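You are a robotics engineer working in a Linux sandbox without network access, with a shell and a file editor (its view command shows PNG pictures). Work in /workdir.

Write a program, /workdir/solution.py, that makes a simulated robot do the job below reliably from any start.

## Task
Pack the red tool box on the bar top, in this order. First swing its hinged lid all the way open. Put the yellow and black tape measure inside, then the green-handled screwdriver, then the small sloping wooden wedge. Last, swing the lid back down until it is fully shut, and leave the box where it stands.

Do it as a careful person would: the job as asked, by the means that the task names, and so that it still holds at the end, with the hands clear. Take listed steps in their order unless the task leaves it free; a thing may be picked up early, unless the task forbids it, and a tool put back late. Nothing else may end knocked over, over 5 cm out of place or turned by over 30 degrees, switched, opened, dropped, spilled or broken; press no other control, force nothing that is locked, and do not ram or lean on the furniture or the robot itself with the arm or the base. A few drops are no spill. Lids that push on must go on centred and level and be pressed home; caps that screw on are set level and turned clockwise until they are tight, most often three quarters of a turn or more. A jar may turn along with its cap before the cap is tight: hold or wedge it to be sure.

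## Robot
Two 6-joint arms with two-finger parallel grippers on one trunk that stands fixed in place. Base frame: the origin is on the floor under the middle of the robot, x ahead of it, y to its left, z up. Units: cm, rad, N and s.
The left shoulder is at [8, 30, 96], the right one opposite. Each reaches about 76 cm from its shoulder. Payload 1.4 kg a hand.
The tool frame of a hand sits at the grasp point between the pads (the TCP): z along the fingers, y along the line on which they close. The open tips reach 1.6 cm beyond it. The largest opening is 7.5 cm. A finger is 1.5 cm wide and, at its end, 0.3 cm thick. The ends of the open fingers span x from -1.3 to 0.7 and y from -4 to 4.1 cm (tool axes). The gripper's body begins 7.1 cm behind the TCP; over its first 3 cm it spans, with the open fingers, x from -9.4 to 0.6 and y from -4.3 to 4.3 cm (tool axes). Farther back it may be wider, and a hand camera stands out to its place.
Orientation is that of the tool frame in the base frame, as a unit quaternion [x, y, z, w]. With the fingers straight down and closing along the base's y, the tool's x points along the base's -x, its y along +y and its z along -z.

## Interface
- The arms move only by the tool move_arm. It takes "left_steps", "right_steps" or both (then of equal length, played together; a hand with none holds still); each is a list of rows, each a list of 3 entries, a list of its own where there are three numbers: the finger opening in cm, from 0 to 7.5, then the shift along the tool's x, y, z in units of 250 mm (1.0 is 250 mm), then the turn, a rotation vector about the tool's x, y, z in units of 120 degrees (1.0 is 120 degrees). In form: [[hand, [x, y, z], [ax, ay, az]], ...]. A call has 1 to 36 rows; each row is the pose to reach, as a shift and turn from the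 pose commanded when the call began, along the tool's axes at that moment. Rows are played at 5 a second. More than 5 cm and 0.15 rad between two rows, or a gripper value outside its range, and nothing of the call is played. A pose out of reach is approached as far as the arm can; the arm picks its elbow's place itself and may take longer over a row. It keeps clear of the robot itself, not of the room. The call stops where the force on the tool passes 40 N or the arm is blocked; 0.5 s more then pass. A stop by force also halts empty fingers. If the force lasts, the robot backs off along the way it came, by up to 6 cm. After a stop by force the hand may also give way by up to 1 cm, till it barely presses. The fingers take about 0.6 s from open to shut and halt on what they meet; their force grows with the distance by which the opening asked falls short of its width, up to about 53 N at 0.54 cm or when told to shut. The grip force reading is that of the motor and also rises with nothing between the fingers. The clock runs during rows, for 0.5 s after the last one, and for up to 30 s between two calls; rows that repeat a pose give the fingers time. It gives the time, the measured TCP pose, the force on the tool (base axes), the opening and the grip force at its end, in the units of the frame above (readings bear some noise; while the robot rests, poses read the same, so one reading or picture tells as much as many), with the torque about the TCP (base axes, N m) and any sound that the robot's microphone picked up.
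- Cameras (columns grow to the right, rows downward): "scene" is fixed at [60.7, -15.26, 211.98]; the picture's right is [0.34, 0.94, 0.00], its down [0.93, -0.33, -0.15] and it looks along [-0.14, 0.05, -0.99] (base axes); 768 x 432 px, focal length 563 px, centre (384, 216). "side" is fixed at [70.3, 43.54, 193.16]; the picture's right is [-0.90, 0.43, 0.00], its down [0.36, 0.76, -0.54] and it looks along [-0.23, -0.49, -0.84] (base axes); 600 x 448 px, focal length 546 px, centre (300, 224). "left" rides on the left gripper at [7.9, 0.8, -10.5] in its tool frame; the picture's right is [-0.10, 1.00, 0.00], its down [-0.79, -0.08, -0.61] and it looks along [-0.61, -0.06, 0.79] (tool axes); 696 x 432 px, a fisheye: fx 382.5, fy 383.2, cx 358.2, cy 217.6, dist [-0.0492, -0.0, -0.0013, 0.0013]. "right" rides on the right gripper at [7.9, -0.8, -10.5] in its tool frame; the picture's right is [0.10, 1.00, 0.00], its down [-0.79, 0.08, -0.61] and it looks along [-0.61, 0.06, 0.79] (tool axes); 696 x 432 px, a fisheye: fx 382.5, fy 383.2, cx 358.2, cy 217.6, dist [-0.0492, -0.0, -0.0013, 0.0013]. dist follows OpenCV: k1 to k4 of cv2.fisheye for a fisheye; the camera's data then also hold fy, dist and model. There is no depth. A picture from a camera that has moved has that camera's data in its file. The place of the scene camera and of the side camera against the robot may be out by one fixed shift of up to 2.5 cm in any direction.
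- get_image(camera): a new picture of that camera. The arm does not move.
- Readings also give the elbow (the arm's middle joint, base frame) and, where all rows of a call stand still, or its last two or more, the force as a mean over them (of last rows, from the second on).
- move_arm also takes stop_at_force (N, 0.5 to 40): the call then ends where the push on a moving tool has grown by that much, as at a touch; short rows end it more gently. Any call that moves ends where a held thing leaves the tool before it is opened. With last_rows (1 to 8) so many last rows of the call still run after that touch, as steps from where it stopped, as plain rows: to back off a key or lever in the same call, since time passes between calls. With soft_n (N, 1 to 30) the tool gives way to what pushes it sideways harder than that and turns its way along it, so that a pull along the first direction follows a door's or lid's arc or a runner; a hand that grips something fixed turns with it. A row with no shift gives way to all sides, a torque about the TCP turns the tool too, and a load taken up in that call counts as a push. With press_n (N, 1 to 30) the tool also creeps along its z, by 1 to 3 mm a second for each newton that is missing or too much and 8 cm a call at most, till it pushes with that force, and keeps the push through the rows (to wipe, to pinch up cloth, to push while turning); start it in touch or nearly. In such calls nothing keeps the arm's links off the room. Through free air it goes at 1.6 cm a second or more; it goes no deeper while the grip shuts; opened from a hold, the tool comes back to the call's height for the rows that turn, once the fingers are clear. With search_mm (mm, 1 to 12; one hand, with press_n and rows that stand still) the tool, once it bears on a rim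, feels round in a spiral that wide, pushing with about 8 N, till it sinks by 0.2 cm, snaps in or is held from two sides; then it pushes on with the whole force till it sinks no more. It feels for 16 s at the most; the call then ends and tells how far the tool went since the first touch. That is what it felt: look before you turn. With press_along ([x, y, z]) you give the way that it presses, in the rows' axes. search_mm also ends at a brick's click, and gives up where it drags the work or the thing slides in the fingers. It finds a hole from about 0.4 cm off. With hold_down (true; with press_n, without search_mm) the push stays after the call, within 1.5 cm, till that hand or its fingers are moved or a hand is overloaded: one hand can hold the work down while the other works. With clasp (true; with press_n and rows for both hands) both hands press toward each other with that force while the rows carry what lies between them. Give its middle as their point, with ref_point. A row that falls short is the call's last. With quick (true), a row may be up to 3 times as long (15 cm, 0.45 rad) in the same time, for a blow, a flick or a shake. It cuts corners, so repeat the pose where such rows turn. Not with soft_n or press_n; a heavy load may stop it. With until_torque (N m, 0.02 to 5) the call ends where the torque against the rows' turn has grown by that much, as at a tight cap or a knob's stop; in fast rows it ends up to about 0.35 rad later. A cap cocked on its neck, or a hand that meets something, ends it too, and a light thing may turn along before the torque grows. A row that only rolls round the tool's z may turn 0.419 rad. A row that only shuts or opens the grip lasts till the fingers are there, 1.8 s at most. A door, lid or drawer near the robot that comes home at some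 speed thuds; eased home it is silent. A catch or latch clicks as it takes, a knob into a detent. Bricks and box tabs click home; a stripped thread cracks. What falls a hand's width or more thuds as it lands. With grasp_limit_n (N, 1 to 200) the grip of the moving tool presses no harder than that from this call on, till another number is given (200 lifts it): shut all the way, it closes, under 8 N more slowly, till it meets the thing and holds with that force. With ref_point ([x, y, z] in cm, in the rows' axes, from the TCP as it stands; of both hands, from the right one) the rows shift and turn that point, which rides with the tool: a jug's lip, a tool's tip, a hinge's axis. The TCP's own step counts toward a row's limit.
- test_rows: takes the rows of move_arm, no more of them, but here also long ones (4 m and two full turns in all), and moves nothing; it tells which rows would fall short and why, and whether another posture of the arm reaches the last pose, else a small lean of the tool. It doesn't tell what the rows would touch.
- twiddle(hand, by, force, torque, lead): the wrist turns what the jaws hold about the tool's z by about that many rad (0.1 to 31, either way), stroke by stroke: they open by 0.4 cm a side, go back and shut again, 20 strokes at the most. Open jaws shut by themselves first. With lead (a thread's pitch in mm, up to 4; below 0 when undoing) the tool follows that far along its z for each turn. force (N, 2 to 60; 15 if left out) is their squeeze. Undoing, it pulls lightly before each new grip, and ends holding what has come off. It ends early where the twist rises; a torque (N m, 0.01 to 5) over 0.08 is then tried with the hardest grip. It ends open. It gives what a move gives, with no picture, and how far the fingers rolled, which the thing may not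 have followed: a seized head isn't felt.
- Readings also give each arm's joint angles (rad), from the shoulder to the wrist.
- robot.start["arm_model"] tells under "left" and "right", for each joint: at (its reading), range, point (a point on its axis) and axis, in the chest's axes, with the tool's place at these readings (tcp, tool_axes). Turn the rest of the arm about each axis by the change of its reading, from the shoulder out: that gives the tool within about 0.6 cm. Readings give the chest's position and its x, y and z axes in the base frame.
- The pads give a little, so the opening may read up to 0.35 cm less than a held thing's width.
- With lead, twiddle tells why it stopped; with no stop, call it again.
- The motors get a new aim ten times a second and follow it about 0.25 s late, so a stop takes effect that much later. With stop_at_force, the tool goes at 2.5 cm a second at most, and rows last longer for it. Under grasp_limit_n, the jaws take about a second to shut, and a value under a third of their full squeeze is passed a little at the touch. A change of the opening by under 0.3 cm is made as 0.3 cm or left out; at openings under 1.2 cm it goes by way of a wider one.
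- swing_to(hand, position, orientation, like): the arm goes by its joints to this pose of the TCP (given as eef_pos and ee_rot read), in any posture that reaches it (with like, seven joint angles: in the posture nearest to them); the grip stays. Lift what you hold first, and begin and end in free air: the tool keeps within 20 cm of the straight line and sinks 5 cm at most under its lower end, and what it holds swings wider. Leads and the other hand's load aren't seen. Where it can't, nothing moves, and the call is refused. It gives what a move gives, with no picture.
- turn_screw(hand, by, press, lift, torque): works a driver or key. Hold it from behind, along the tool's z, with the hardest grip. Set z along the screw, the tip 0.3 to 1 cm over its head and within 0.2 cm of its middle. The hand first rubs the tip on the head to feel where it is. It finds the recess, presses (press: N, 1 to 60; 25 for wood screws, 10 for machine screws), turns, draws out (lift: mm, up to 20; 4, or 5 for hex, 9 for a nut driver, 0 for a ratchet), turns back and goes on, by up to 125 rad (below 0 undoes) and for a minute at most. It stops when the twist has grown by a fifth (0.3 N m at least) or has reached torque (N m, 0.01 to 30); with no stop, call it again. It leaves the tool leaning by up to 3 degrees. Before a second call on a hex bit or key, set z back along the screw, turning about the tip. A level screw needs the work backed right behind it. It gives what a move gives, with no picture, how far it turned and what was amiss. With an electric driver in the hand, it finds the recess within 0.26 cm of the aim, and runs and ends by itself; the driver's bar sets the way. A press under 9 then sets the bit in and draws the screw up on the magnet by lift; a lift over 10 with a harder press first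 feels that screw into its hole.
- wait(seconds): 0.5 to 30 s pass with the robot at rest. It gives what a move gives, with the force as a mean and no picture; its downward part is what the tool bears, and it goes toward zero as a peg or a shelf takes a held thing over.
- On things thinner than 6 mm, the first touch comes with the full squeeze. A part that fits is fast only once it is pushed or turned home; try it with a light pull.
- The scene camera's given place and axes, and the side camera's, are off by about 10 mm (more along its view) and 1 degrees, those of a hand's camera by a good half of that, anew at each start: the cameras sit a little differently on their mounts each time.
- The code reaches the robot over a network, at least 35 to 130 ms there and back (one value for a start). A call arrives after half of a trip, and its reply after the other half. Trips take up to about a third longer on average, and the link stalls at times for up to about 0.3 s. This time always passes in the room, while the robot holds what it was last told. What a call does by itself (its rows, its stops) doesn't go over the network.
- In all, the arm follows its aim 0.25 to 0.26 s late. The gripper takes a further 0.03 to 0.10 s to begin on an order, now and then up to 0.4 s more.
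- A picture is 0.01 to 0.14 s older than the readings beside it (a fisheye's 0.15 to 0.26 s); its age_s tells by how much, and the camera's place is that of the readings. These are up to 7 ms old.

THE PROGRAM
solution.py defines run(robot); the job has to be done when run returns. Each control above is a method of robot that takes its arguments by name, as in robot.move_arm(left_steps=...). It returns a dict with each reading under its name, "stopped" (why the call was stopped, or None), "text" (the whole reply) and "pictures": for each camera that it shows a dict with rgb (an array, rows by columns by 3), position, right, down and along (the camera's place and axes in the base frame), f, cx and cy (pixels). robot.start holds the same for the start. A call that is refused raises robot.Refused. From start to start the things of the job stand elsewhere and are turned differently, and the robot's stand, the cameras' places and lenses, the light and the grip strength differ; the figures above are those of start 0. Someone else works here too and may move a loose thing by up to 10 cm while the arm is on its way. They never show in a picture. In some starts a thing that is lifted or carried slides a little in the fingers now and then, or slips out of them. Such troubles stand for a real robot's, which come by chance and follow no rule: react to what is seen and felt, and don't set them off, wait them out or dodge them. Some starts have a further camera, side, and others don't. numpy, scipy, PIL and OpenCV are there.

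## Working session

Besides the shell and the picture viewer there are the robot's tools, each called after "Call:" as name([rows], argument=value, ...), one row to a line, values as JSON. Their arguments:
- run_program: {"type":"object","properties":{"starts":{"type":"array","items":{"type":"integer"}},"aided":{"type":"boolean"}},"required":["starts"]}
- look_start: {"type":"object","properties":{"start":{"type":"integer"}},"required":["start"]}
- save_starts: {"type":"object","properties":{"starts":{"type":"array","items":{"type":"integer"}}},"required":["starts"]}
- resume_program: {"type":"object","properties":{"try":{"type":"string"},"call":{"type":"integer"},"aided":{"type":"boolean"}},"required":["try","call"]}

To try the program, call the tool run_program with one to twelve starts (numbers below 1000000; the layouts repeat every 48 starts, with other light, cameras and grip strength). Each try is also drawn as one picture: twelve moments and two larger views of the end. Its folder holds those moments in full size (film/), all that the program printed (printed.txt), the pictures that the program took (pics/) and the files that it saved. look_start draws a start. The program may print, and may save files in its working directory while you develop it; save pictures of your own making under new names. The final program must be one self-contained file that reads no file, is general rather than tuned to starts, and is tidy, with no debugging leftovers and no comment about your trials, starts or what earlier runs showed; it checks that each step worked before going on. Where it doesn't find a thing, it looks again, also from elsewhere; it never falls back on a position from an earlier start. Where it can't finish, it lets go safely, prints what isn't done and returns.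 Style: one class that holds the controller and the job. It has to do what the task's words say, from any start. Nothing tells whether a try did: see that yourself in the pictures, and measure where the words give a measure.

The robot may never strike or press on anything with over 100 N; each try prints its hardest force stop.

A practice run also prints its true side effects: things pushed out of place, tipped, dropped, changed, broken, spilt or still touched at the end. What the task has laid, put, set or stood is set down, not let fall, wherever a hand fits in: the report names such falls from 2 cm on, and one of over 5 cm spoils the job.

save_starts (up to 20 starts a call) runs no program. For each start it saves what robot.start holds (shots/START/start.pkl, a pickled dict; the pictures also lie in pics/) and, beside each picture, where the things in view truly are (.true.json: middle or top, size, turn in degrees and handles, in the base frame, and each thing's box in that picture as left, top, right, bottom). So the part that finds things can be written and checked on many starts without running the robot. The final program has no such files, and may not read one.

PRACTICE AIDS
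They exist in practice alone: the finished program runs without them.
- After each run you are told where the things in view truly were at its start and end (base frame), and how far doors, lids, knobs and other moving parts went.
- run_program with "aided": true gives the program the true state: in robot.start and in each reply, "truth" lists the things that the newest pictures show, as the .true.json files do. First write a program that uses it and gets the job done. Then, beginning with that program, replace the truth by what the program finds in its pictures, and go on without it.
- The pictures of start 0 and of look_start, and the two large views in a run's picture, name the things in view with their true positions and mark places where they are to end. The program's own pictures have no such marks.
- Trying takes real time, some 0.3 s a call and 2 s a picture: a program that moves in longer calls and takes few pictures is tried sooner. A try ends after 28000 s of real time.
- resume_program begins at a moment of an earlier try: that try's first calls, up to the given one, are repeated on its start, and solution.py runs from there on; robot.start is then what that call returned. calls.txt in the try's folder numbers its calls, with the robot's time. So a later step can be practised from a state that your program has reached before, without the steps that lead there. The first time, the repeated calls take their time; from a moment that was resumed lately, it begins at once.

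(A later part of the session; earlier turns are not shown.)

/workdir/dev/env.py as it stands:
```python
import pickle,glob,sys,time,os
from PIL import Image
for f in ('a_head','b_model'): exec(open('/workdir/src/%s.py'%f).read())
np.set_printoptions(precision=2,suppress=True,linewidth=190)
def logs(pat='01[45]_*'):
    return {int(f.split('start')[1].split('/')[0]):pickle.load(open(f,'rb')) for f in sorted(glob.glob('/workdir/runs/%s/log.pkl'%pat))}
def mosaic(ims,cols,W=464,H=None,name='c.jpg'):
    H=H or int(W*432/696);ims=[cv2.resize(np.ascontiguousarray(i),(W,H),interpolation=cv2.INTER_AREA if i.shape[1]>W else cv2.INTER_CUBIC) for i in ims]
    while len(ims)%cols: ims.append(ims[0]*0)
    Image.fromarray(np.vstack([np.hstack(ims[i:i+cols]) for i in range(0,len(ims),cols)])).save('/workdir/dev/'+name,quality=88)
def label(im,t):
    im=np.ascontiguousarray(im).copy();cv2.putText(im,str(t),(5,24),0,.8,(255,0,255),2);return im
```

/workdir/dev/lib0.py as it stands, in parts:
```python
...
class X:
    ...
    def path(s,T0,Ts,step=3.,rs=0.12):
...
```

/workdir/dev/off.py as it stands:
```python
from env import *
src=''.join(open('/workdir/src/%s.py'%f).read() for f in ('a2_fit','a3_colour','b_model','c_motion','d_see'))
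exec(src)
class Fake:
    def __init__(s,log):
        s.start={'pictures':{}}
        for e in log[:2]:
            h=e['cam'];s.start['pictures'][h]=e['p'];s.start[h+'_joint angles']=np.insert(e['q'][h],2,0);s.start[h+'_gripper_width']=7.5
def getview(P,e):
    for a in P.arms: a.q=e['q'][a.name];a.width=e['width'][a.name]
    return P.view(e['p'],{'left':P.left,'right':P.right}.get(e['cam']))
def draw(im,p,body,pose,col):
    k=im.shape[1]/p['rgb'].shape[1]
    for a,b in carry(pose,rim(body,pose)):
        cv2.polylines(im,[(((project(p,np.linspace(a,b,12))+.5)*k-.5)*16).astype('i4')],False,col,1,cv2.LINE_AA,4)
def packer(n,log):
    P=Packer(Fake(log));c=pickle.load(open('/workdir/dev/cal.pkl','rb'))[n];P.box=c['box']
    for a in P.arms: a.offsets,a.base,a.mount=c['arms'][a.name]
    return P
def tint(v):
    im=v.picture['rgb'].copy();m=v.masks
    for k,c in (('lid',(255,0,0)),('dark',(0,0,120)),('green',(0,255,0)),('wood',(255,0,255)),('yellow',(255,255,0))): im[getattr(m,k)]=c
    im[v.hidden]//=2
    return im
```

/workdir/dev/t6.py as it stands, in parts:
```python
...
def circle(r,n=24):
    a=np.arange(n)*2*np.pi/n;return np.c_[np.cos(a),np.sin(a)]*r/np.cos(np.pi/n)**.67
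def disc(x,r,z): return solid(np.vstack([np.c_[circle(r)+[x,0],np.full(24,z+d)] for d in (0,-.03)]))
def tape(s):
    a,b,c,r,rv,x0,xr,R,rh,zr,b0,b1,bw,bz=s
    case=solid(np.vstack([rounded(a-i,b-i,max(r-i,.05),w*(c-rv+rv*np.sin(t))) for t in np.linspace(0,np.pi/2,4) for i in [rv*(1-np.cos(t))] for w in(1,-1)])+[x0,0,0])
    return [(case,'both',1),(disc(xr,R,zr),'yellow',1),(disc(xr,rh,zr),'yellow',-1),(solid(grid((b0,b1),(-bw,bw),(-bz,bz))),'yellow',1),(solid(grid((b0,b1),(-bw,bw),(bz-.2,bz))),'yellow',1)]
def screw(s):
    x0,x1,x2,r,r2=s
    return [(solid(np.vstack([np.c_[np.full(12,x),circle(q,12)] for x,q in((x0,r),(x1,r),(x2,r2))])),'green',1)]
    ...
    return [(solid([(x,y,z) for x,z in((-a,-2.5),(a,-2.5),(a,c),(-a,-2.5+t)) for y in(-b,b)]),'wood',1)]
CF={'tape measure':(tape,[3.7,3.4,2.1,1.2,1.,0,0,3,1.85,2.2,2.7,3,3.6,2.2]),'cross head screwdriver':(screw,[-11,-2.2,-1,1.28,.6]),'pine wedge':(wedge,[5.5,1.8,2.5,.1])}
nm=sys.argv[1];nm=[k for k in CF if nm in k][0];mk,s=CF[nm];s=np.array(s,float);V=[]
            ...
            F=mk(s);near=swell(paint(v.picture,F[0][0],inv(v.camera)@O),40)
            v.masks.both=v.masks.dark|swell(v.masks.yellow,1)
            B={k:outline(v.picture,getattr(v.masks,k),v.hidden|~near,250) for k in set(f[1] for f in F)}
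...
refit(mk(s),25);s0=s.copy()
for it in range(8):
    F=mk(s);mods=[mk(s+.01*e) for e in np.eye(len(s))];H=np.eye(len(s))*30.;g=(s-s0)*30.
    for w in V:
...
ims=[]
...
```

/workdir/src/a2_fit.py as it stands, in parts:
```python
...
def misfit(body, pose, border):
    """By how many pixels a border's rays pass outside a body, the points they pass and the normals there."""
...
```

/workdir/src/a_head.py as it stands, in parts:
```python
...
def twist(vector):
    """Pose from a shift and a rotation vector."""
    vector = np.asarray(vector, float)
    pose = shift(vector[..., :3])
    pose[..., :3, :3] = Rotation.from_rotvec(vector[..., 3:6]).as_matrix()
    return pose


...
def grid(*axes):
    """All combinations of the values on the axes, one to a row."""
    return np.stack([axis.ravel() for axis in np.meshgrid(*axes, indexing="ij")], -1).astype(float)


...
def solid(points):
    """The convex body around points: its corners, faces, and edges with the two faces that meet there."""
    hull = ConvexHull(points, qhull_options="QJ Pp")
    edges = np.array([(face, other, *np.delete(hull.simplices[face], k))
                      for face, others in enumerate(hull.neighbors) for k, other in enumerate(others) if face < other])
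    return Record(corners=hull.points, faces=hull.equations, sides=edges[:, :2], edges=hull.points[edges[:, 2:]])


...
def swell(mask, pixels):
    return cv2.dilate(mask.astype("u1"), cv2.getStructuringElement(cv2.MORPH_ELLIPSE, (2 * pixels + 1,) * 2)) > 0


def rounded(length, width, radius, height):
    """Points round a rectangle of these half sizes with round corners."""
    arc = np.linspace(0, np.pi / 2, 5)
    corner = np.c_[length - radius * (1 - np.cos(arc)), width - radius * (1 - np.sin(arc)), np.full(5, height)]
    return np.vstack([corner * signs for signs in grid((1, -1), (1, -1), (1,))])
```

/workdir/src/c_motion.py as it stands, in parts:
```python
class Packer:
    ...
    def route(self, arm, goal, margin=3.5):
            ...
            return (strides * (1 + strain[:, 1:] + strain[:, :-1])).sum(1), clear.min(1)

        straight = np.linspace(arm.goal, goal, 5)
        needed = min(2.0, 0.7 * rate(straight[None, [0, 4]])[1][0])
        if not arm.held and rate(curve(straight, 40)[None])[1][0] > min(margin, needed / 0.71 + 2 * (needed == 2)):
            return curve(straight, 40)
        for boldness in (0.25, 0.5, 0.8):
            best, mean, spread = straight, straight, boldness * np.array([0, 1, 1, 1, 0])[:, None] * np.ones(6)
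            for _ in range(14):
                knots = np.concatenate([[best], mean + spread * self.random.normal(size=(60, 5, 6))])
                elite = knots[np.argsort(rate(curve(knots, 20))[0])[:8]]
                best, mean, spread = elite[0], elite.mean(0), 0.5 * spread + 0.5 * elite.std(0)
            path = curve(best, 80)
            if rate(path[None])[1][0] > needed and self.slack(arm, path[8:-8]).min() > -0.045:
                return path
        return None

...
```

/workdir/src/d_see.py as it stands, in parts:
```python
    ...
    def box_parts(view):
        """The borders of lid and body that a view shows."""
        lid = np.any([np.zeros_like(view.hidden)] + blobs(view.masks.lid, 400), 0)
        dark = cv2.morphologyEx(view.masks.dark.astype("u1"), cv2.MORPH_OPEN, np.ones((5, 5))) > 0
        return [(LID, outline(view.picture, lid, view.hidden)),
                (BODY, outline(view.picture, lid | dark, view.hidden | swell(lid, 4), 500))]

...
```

```bash
cd /workdir/dev; cat > t8.py <<'E'
from off import *
L=logs()
def mk(s):
    b,rc,w0,w1,eh,ev,tp,ba,bb,br,bw,ta,tb,w2=s;a=20.3
    lid=solid(np.vstack([rounded(a,b,rc,w0)]+[rounded(a-i,b-i,max(rc-.6*i,.2),w1+ev*np.sin(t)) for t in np.linspace(0,np.pi/2,5) for i in [tp+eh*(1-np.cos(t))]]))
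    return [lid,solid(np.vstack([rounded(ba,bb,br,bw),rounded(ta,tb,br,w2),rounded(ta-.4,tb-.4,br-.4,0)]))]
s=np.array([10.2,1.5,12.35,16.63,1.9,1.2,.23,20.05,10.3,1.8,12.3,19.35,9.75,.5])*1.015;V=[]
for n in L:
    P=packer(n,L[n])
    for e in L[n]:
        if e['tag'] in('box','park'):
            v=getview(P,e);V.append(Record(n=n,v=v,B=[b for _,b in P.box_parts(v)],O=inv(v.camera)@P.box,x=np.zeros(6)))
pose=lambda w,x:twist(x)@w.O
SP=[.3,.3,.3,.007,.007,.007]
def refit(F,coarse):
    for w in V: w.x=fit(lambda x:[pose(w,x)]*2,SP,list(zip(F,w.B)),coarse,8,w.x)[0]
def res(F,w,x): return np.concatenate([misfit(b,pose(w,x),o)[0] for b,o in zip(F,w.B)])
refit(mk(s),8);s0=s.copy()
for it in range(8):
    F=mk(s);mods=[mk(s+.01*e) for e in np.eye(len(s))];H=np.eye(len(s))*30.;g=(s-s0)*3.
    for w in V:
        r=res(F,w,w.x);W=1/(1+(r/1.5)**2)**2/4
        Js=np.array([(res(m,w,w.x)-r)/.01 for m in mods]).T;Jv=np.array([(res(F,w,w.x+e*1e-4)-r)/1e-4 for e in np.eye(6)]).T
        W*=(abs(Js).max(1)<100)&(abs(Jv).max(1)<2000)
        pr=np.diag(np.power(SP,-2.));A=Jv.T@(Jv*W[:,None])+pr;Bm=Js.T@(Jv*W[:,None])
        H+=Js.T@(Js*W[:,None])-Bm@np.linalg.solve(A,Bm.T);g+=Js.T@(W*r)-Bm@np.linalg.solve(A,Jv.T@(W*r)+pr@w.x)
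    s=s-np.clip(1.5*np.linalg.solve(H,g),-.3,.3);refit(mk(s),3);print(s,np.mean([(abs(res(mk(s),w,w.x))<1).sum() for w in V]))
F=mk(s);ims=[]
for w in V[2::len(V)//6][:6]:
    im=cv2.resize(w.v.picture['rgb'],None,fx=1.5,fy=1.5,interpolation=cv2.INTER_CUBIC);im=(255*(im/255)**.6).astype('u1')
    for b,c in zip(F,((0,255,255),(0,255,0))): draw(im,w.v.picture,b,pose(w,w.x),c)
    draw(im,w.v.picture,solid(grid((-3.75,3.75),(10.4,11.3),(12.6,13.4))),pose(w,w.x),(255,255,0))
    ims.append(im[:480,100:-100])
mosaic(ims,2,844,480)
E
python t8.py & python - <<'E'
s=open('t6.py').read()
s=s.replace("b0,b1,bw,bz=s","b0,b1,bw,bz,zh,bz0=s").replace("disc(xr,rh,zr)","disc(xr,rh,zh)").replace("(-bz,bz))),'yellow'","(-bz0,bz))),'yellow'").replace("[3.7,3.4,2.1,1.2,1.,0,0,3,1.85,2.2,2.7,3,3.6,2.2]","[3.9,3.5,2.05,1.6,.8,0,0,3,1.85,2.1,2.66,3,3.55,2.1,2.25,2.1]").replace("range(8)","range(14)").replace("g=(s-s0)*30.","g=(s-s0)*5.").replace("swell(v.masks.yellow,1)","cv2.morphologyEx((v.masks.yellow|v.masks.dark).astype('u1'),cv2.MORPH_CLOSE,np.ones((5,5))).astype(bool)")
open('t6.py','w').write(s)
E
python t6.py tape | tail -5; wait
```

```text
[ 4.1   3.59  2.19  1.74  0.69  0.06 -0.01  3.04  1.9   2.28  2.68  3.06  3.66  2.29  2.44  1.77]
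[4.1  3.59 2.19 1.74 0.69 0.07 0.   3.04 1.9  2.28 2.69 3.06 3.66 2.3  2.44 1.77]
[4.1  3.58 2.19 1.73 0.69 0.08 0.01 3.04 1.9  2.28 2.7  3.07 3.66 2.3  2.44 1.77]
mean [-0.51  0.15 -0.    0.17 -0.08 -0.37] sd [0.35 0.45 0.28 0.35 0.31 0.71]
[0.67 0.69 0.63 0.63 0.71 0.63 0.68 0.63 0.69 0.69 0.63 0.63 0.66 0.7  0.68 0.62 0.52 0.65 0.65 0.67 0.62 0.61 0.68 0.78]
[10.45  1.62 12.6  16.9   1.77  1.2   0.28 20.26 10.45  1.69 12.47 19.63  9.92  0.47] 169.45238095238096
[10.44  1.63 12.6  16.87  1.75  1.22  0.28 20.26 10.44  1.66 12.44 19.6   9.89  0.42] 169.4345238095238
[10.44  1.64 12.61 16.88  1.75  1.22  0.28 20.25 10.43  1.63 12.42 19.58  9.87  0.39] 169.55357142857142
[10.45  1.64 12.61 16.88  1.76  1.22  0.29 20.24 10.43  1.61 12.38 19.57  9.86  0.36] 169.57738095238096
[10.45  1.64 12.61 16.87  1.76  1.22  0.29 20.24 10.42  1.58 12.34 19.56  9.85  0.34] 169.67261904761904
[10.45  1.65 12.61 16.88  1.76  1.22  0.29 20.23 10.42  1.56 12.3  19.55  9.84  0.32] 169.7202380952381
[10.45  1.65 12.6  16.87  1.76  1.22  0.29 20.22 10.42  1.55 12.25 19.54  9.84  0.3 ] 169.70238095238096
[10.46  1.65 12.59 16.86  1.76  1.22  0.29 20.21 10.42  1.54 12.19 19.53  9.83  0.27] 169.76785714285714
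```

View /workdir/dev/c.jpg

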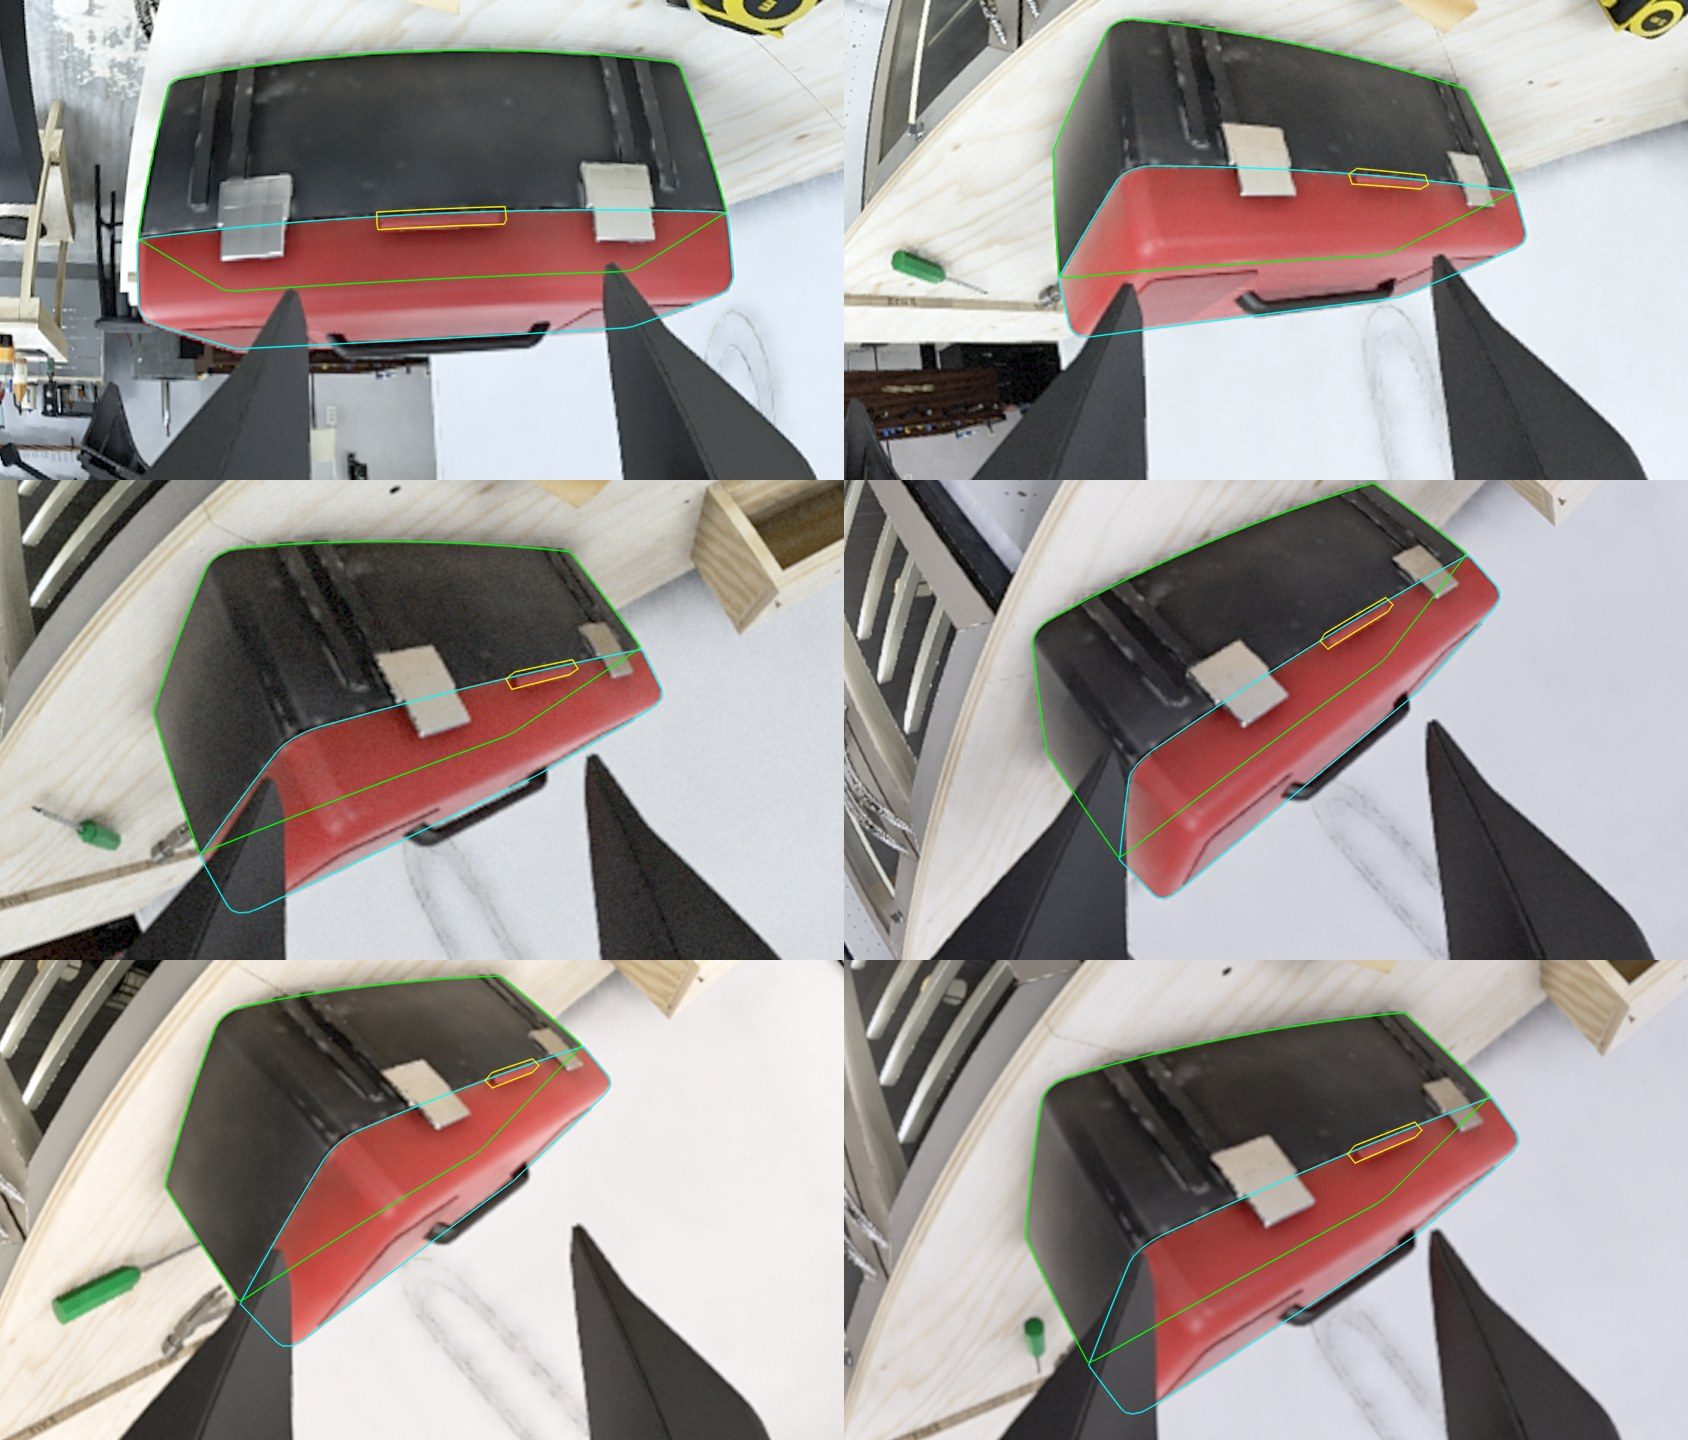

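View /workdir/dev/c_tape.jpg

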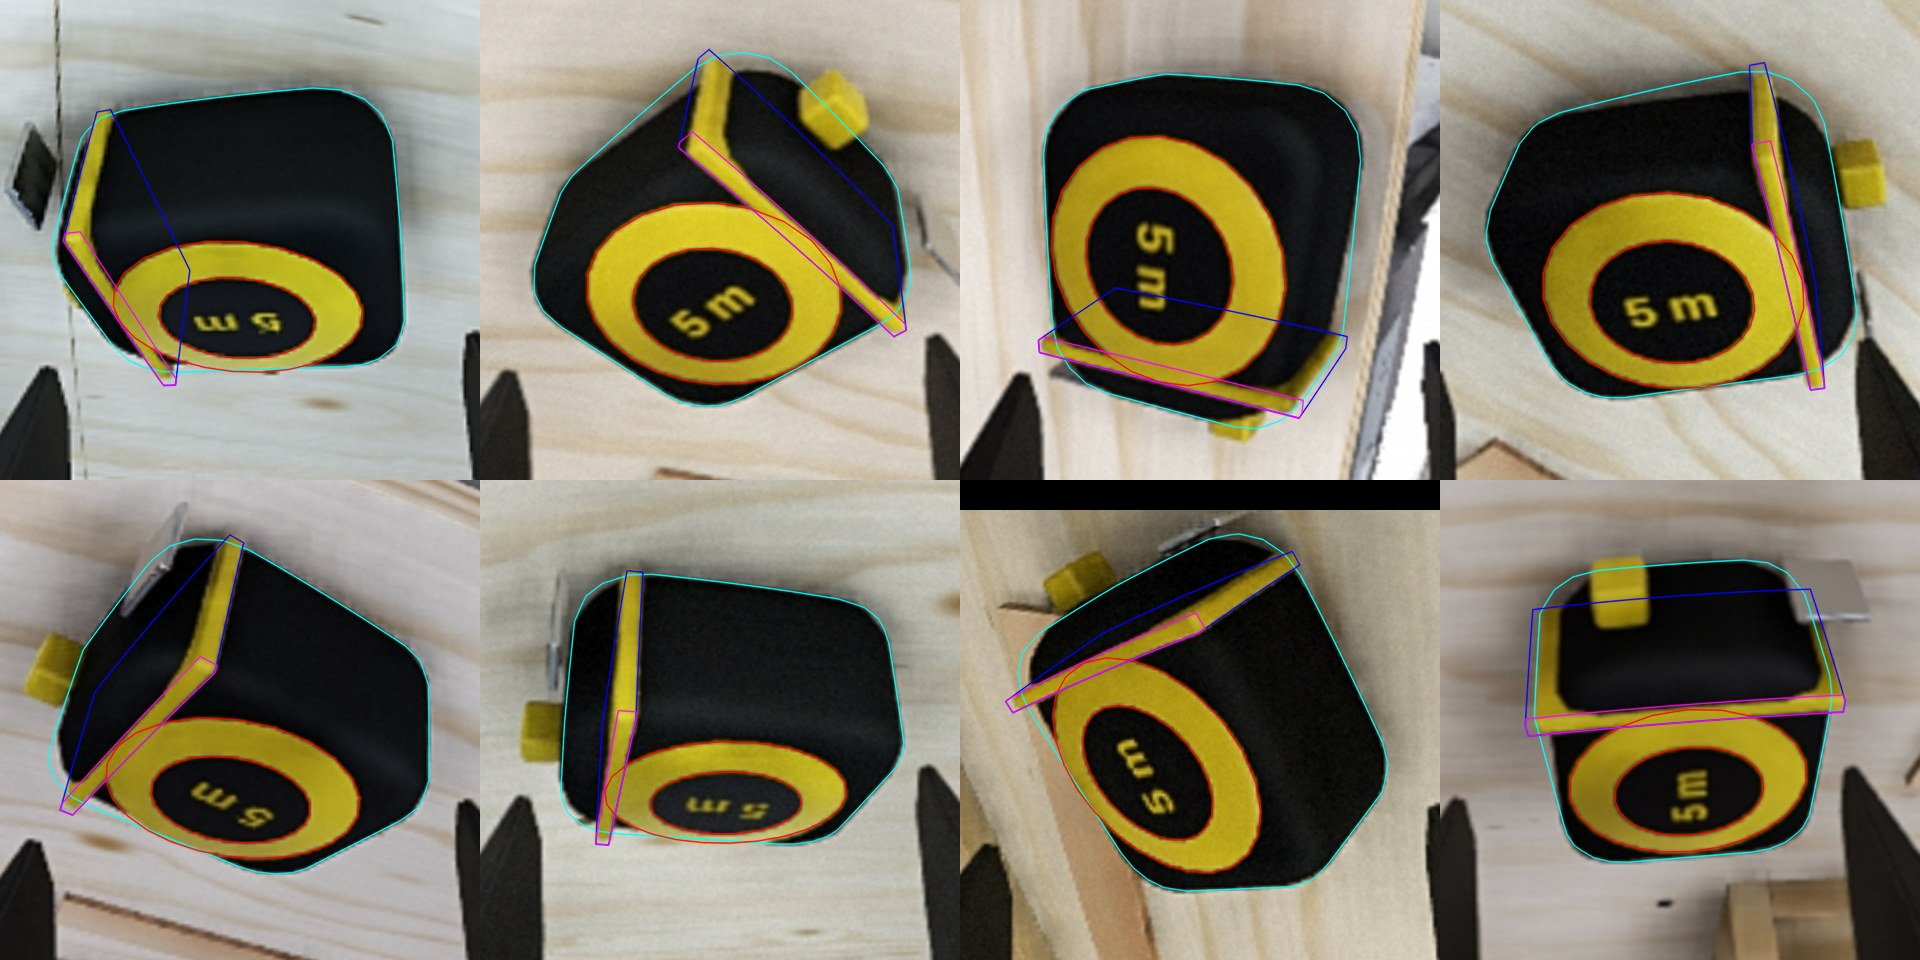

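```bash
cd /workdir/dev; python - <<'E'
s=open('t6.py').read()
a=s.index("def tape(s)");b=s.index("def screw")
s=s[:a]+'''def tape(s):
    C=s[:12].reshape(4,3);c,rv,R,rh,zr,b0,b1,bw,bz,zh,bz0=s[12:];xr=0
    case=solid(np.vstack([np.c_[circle(r-i,20)+[x,y],np.full(20,w*(c-rv+rv*np.sin(t)))] for x,y,r in C for t in np.linspace(0,np.pi/2,3) for i in [rv*(1-np.cos(t))] for w in(1,-1)]))
    return [(case,'both',1),(disc(xr,R,zr),'yellow',1),(disc(xr,rh,zh),'yellow',-1),(solid(grid((b0,b1),(-bw,bw),(-bz0,bz))),'yellow',1),(solid(grid((b0,b1),(-bw,bw),(bz-.2,bz))),'yellow',1)]
'''+s[b:]
s=s.replace("[3.9,3.5,2.05,1.6,.8,0,0,3,1.85,2.1,2.66,3,3.55,2.1,2.25,2.1]","[2.2,1.3,1.8,2.6,-2.1,1.4,-2.4,-1.9,1.6,-2.2,1.6,1.8,2.15,.7,3.02,1.88,2.25,2.68,3.04,3.6,2.25,2.4,1.8]")
open('t6.py','w').write(s)
E
python t6.py tape | tail -4
```

```text
[ 1.98  1.03  2.24  2.06 -1.45  2.16 -2.21 -1.81  1.82 -2.37  1.98  1.67  2.22  0.79  3.04  1.9   2.26  2.7   3.07  3.66  2.28  2.43  1.77]
[ 1.98  1.03  2.24  2.06 -1.45  2.16 -2.21 -1.81  1.82 -2.37  1.98  1.67  2.22  0.79  3.04  1.9   2.26  2.7   3.07  3.66  2.28  2.43  1.77]
mean [-0.51  0.15 -0.    0.2  -0.04 -0.34] sd [0.35 0.44 0.28 0.39 0.33 0.56]
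[0.7  0.73 0.69 0.71 0.64 0.7  0.7  0.74 0.7  0.68 0.68 0.66 0.7  0.75 0.68 0.67 0.56 0.7  0.67 0.67 0.68 0.59 0.74 0.76]
```

View /workdir/dev/c_tape.jpg

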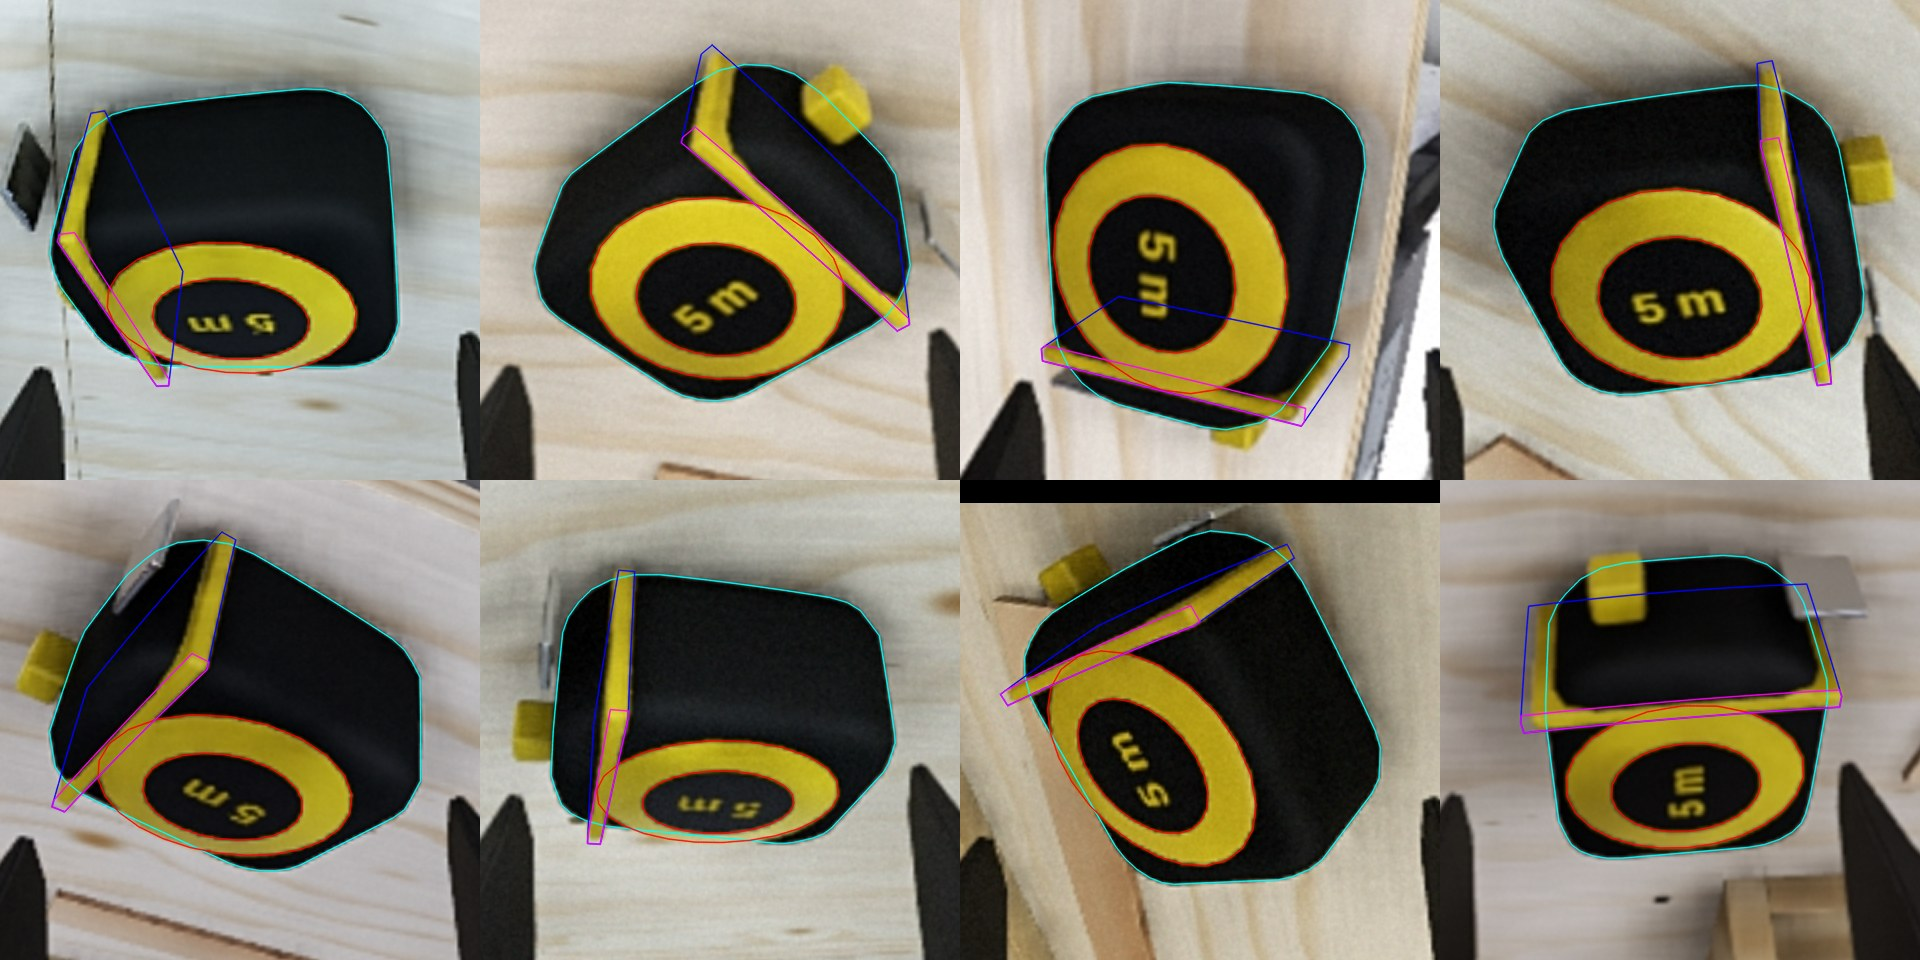

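```bash
cd /workdir/dev; ls ../runs/009_start5 ../runs/009_start5/pics; python - <<'E'
from env import *
fs=sorted(glob.glob('/workdir/runs/009_start5/pics/*.png'))
mosaic([label(np.array(Image.open(f).convert('RGB')),os.path.basename(f)) for f in fs[-12:]],4,464)
E
grep -n "sound\|click\|thud" ../runs/009_start5/printed.txt | head
```

```text
../runs/009_start5:
calls.txt
film
film.png
p001_left.pkl
p002_right.pkl
p003_scene.pkl
p004_side.pkl
p005_left.pkl
p006_left.pkl
p007_left.pkl
p008_left.pkl
p009_left.pkl
p010_left.pkl
p011_left.pkl
p012_left.pkl
p013_right.pkl
p014_right.pkl
p015_right.pkl
p016_right.pkl
pics
printed.txt
qlog.txt
solution.py

../runs/009_start5/pics:
000_left.json
000_left.png
000_right.json
000_right.png
000_scene.json
000_scene.png
000_side.json
000_side.png
008_left.json
008_left.png
009_right.json
009_right.png
010_scene.json
010_scene.png
011_side.json
011_side.png
013_left.json
013_left.png
015_left.json
015_left.png
018_left.json
018_left.png
020_left.json
020_left.png
024_left.json
024_left.png
026_left.json
026_left.png
029_left.json
029_left.png
031_left.json
031_left.png
035_right.json
035_right.png
037_right.json
037_right.png
039_right.json
039_right.png
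042_right.json
042_right.png
```

View /workdir/dev/c.jpg

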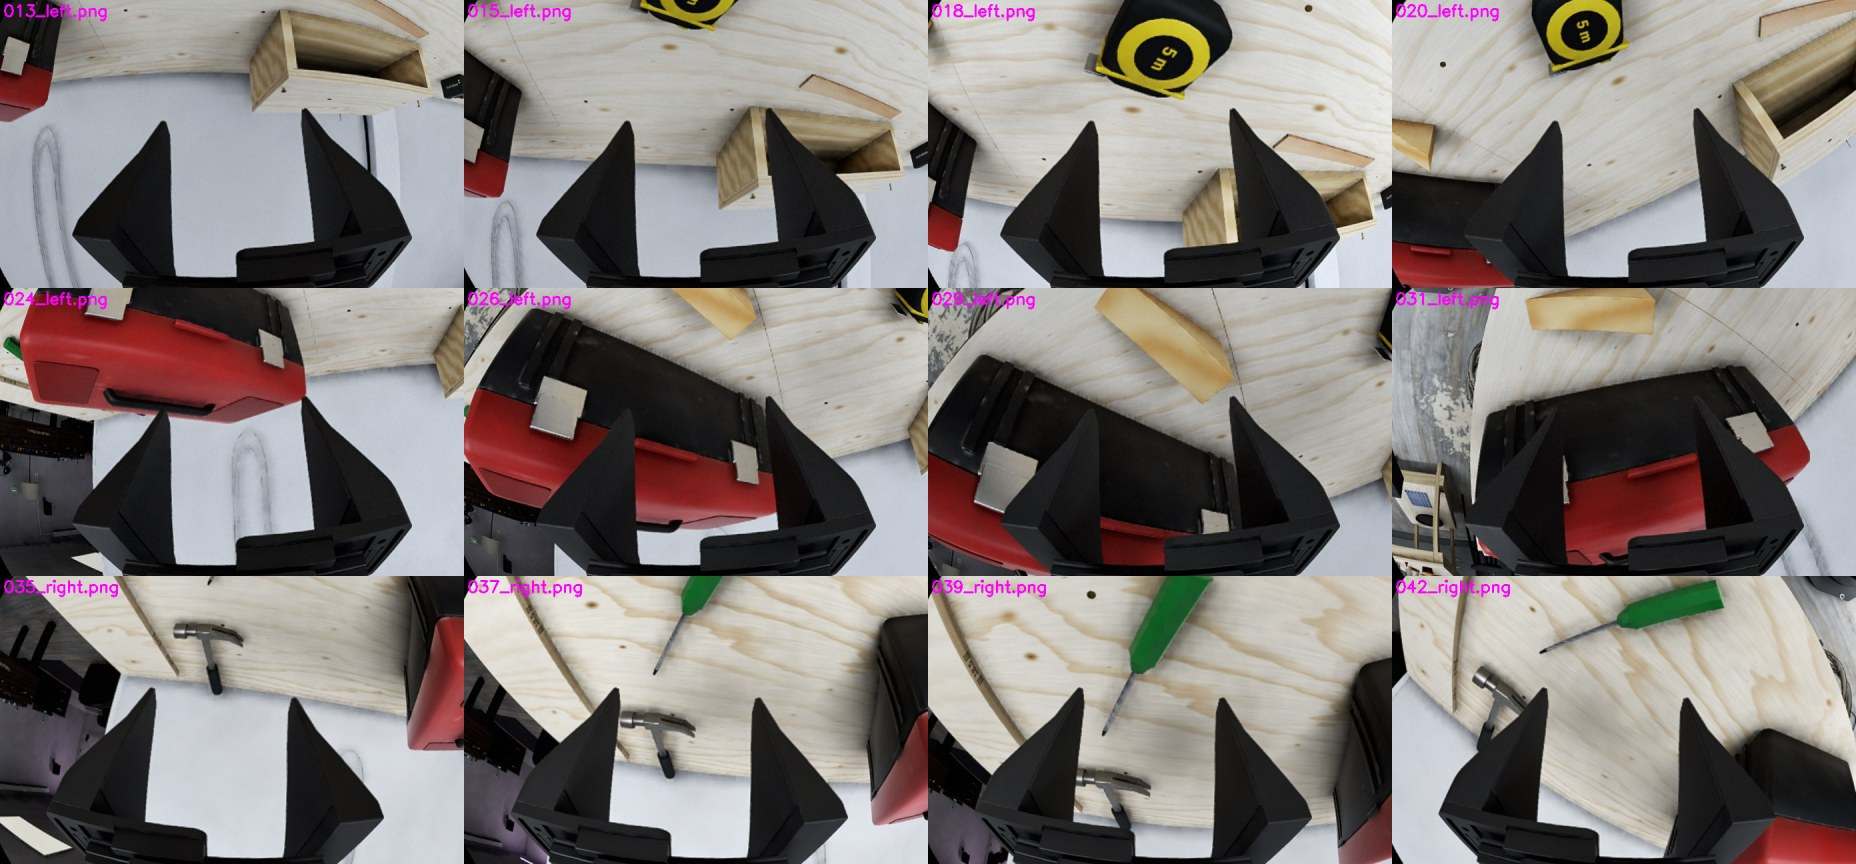

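```bash
cd /workdir/dev; python - <<'E'
from env import *
fs=sorted(glob.glob('/workdir/runs/008_start1/pics/*.png'))[4:]
print(len(fs))
mosaic([label(np.array(Image.open(f).convert('RGB')),os.path.basename(f)) for f in fs[-16:]],4,464)
E
grep -n "sound\|click\|thud" ../runs/008_start1/printed.txt | head; cut -c1-170 ../runs/008_start1/printed.txt | tail -45
```

```text
27
   LID 12.5 box [63.1, 1.8, 95.6] -150.0
ldown left t 30.7 pos [ 56.84  12.13 110.01] err [-0.02 -0.05  0.71] rot [-0.01 -0.38  0.3 ] F [-0.7, 0.6, 3.1] w 7.5 0.0 stop None q [ 0.18  0.23  2.02 -0.64  0.8  -1.61
   LID 11.7 box [63.1, 1.8, 95.6] -150.0
lback left t 31.9 pos [ 53.96  17.74 108.92] err [ 0.3   0.01 -0.38] rot [-0.01  1.23  0.25] F [4.2, -0.8, 0.5] w 7.5 0.1 stop None q [ 0.04  0.12  2.18 -0.65  0.65 -1.61
   LID 11.7 box [63.1, 1.8, 95.6] -150.0
home left t 37.0 pos [ 36.19  31.86 117.7 ] err [ 0.19 -0.14 -0.3 ] rot [-0.04  0.59 -0.51] F [0.4, -0.6, -2.9] w 7.5 0.0 stop None q [-0.09 -0.18  1.31  1.25  1.5  -0.07
arc20 right t 38.3 pos [ 45.75  -3.88 109.8 ] err [-0.11  0.57 -3.38] rot [-3.97  4.06  0.92] F [0.1, 1.9, -3.1] w 7.5 0.1 stop None q [ 0.73 -0.02  2.29 -0.7   1.77 -1.2
     des err [-0.09  0.59 -1.1 ] qerr*100 [-0.77 -2.79 -2.39  5.36  0.85  0.53] cmd-meas [-0.77 -2.79 -2.39 -4.64  0.85  0.53] []
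   LID 14.4 box [63.1, 1.8, 95.6] -150.0
arc35 right t 39.8 pos [ 47.22  -6.89 114.74] err [-0.01  0.42 -2.56] rot [-2.85  3.17  0.87] F [0.3, 1.7, -3.6] w 7.5 0.0 stop None q [ 0.62 -0.13  2.16 -0.49  1.67 -0.9
     des err [-0.01  0.    0.59] qerr*100 [ 0.02  0.33 -0.44  2.78  0.34  0.31] cmd-meas [-0.52 -1.62 -2.11 -3.46  0.93  0.68] []
   LID 34.4 box [63.1, 1.8, 95.6] -150.0
arc50 right t 41.3 pos [ 49.   -10.01 117.19] err [ 0.02  0.38 -2.16] rot [-1.65  2.68  0.76] F [-0.9, 1.9, -3.8] w 7.5 0.0 stop None q [ 0.48 -0.15  2.05 -0.35  1.53 -0.
     des err [-0.01 -0.05  0.62] qerr*100 [ 0.05  0.3  -0.26  2.64  0.07 -0.21] cmd-meas [-0.47 -1.43 -2.23 -1.66  0.9   0.37] []
   LID 49.5 box [63.1, 1.8, 95.6] -150.0
arc65 right t 42.7 pos [ 50.75 -13.8  119.84] err [-0.21  0.07 -0.49] rot [-0.55  0.47 -0.24] F [-5.5, 0.7, -4.9] w 7.5 0.0 stop None q [ 0.32 -0.15  1.94 -0.27  1.39 -0.
     des err [-0.28 -0.33  1.85] qerr*100 [-0.14  2.11  0.94  1.83 -1.92  0.37] cmd-meas [-0.63  0.6  -1.22 -0.62 -1.04  0.8 ] []
   LID 66.6 box [63.1, 1.8, 95.6] -150.0
arc80 right t 44.3 pos [ 53.26 -17.76 119.07] err [-0.02 -0.42 -0.25] rot [-0.3   0.13 -1.05] F [-0.8, -0.3, -0.9] w 7.5 0.1 stop None q [ 0.15 -0.08  1.87 -0.24  1.22 -0
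     des err [ 0.09 -0.59  0.76] qerr*100 [ 0.84  0.78  0.21  1.29 -0.94 -0.15] cmd-meas [ 0.26  0.74 -1.29  0.12 -1.4   0.54] []
   LID 88.1 box [63.1, 1.8, 95.6] -150.0
arc95 right t 45.7 pos [ 55.59 -21.53 117.87] err [ 0.24 -0.89 -0.1 ] rot [-0.53 -0.43 -2.66] F [-1.4, 0.3, -0.4] w 7.5 0.0 stop None q [ 0.01  0.02  1.81 -0.27  1.09  0.
     des err [ 0.31 -0.71  0.36] qerr*100 [ 0.61  0.11  0.07  1.2  -2.87  0.53] cmd-meas [ 0.61  0.61 -1.28  0.93 -3.99  1.11] []
   LID 103.9 box [63.1, 1.8, 95.6] -150.0
arc105 right t 47.1 pos [ 56.16 -22.45 116.41] err [-0.25 -0.02 -0.18] rot [-0.38  0.21 -0.37] F [-3.1, 2.0, -0.5] w 7.5 0.1 stop None q [-0.06  0.08  1.79 -0.29  0.96  0
     des err [-0.43  0.65  0.03] qerr*100 [-0.63  0.61  0.   -1.13  2.39 -0.22] cmd-meas [-0.2   1.19 -1.3  -0.56 -0.74  0.73] []
   LID 105.0 box [63.1, 1.8, 95.6] -150.0
free right t 48.1 pos [ 56.48 -23.33 116.3 ] err [-0.35  0.19  0.05] rot [-0.06  0.2   0.46] F [-5.6, 1.4, -2.1] w 7.5 0.0 stop None q [-0.07  0.09  1.79 -0.3   0.96  0.2
     des err [-0.35  0.19  0.05] qerr*100 [-0.31  1.07 -0.64 -1.05  0.61  0.38] cmd-meas [-0.31  1.07 -0.64 -1.05  0.61  0.38] []
   LID 105.0 box [63.1, 1.8, 95.6] -150.0
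out right t 49.3 pos [ 49.47 -28.07 116.46] err [ 0.43 -0.05  0.21] rot [-0.27 -0.38 -0.13] F [4.6, -0.6, 2.6] w 7.5 0.0 stop None q [-0.24 -0.15  2.02 -0.3   0.81  0.26]
     des err [ 0.43 -0.05  0.21] qerr*100 [-0.26 -1.5   1.61  0.18 -0.44  0.48] cmd-meas [-0.26 -1.5   1.61  0.18 -0.44  0.48] []
   LID 105.0 box [63.0, 1.7, 95.6] -150.0
Traceback (most recent call last):
  File "solution.py", line 148, in run
    x.jmove('left',pose([45,8,120],ori(-30,45)),tag='look');x.pic('left');x.pic('side');x.pic('right')
    ~~~~~~~^^^^^^^^^^^^^^^^^^^^^^^^^^^^^^^^^^^^^^^^^^^^^^^^
  File "solution.py", line 92, in jmove
    assert (q1>LO).all() and (q1<HI).all(),q1
            ^^^^^
TypeError: '<' not supported between instances of 'float' and 'NoneType'
```

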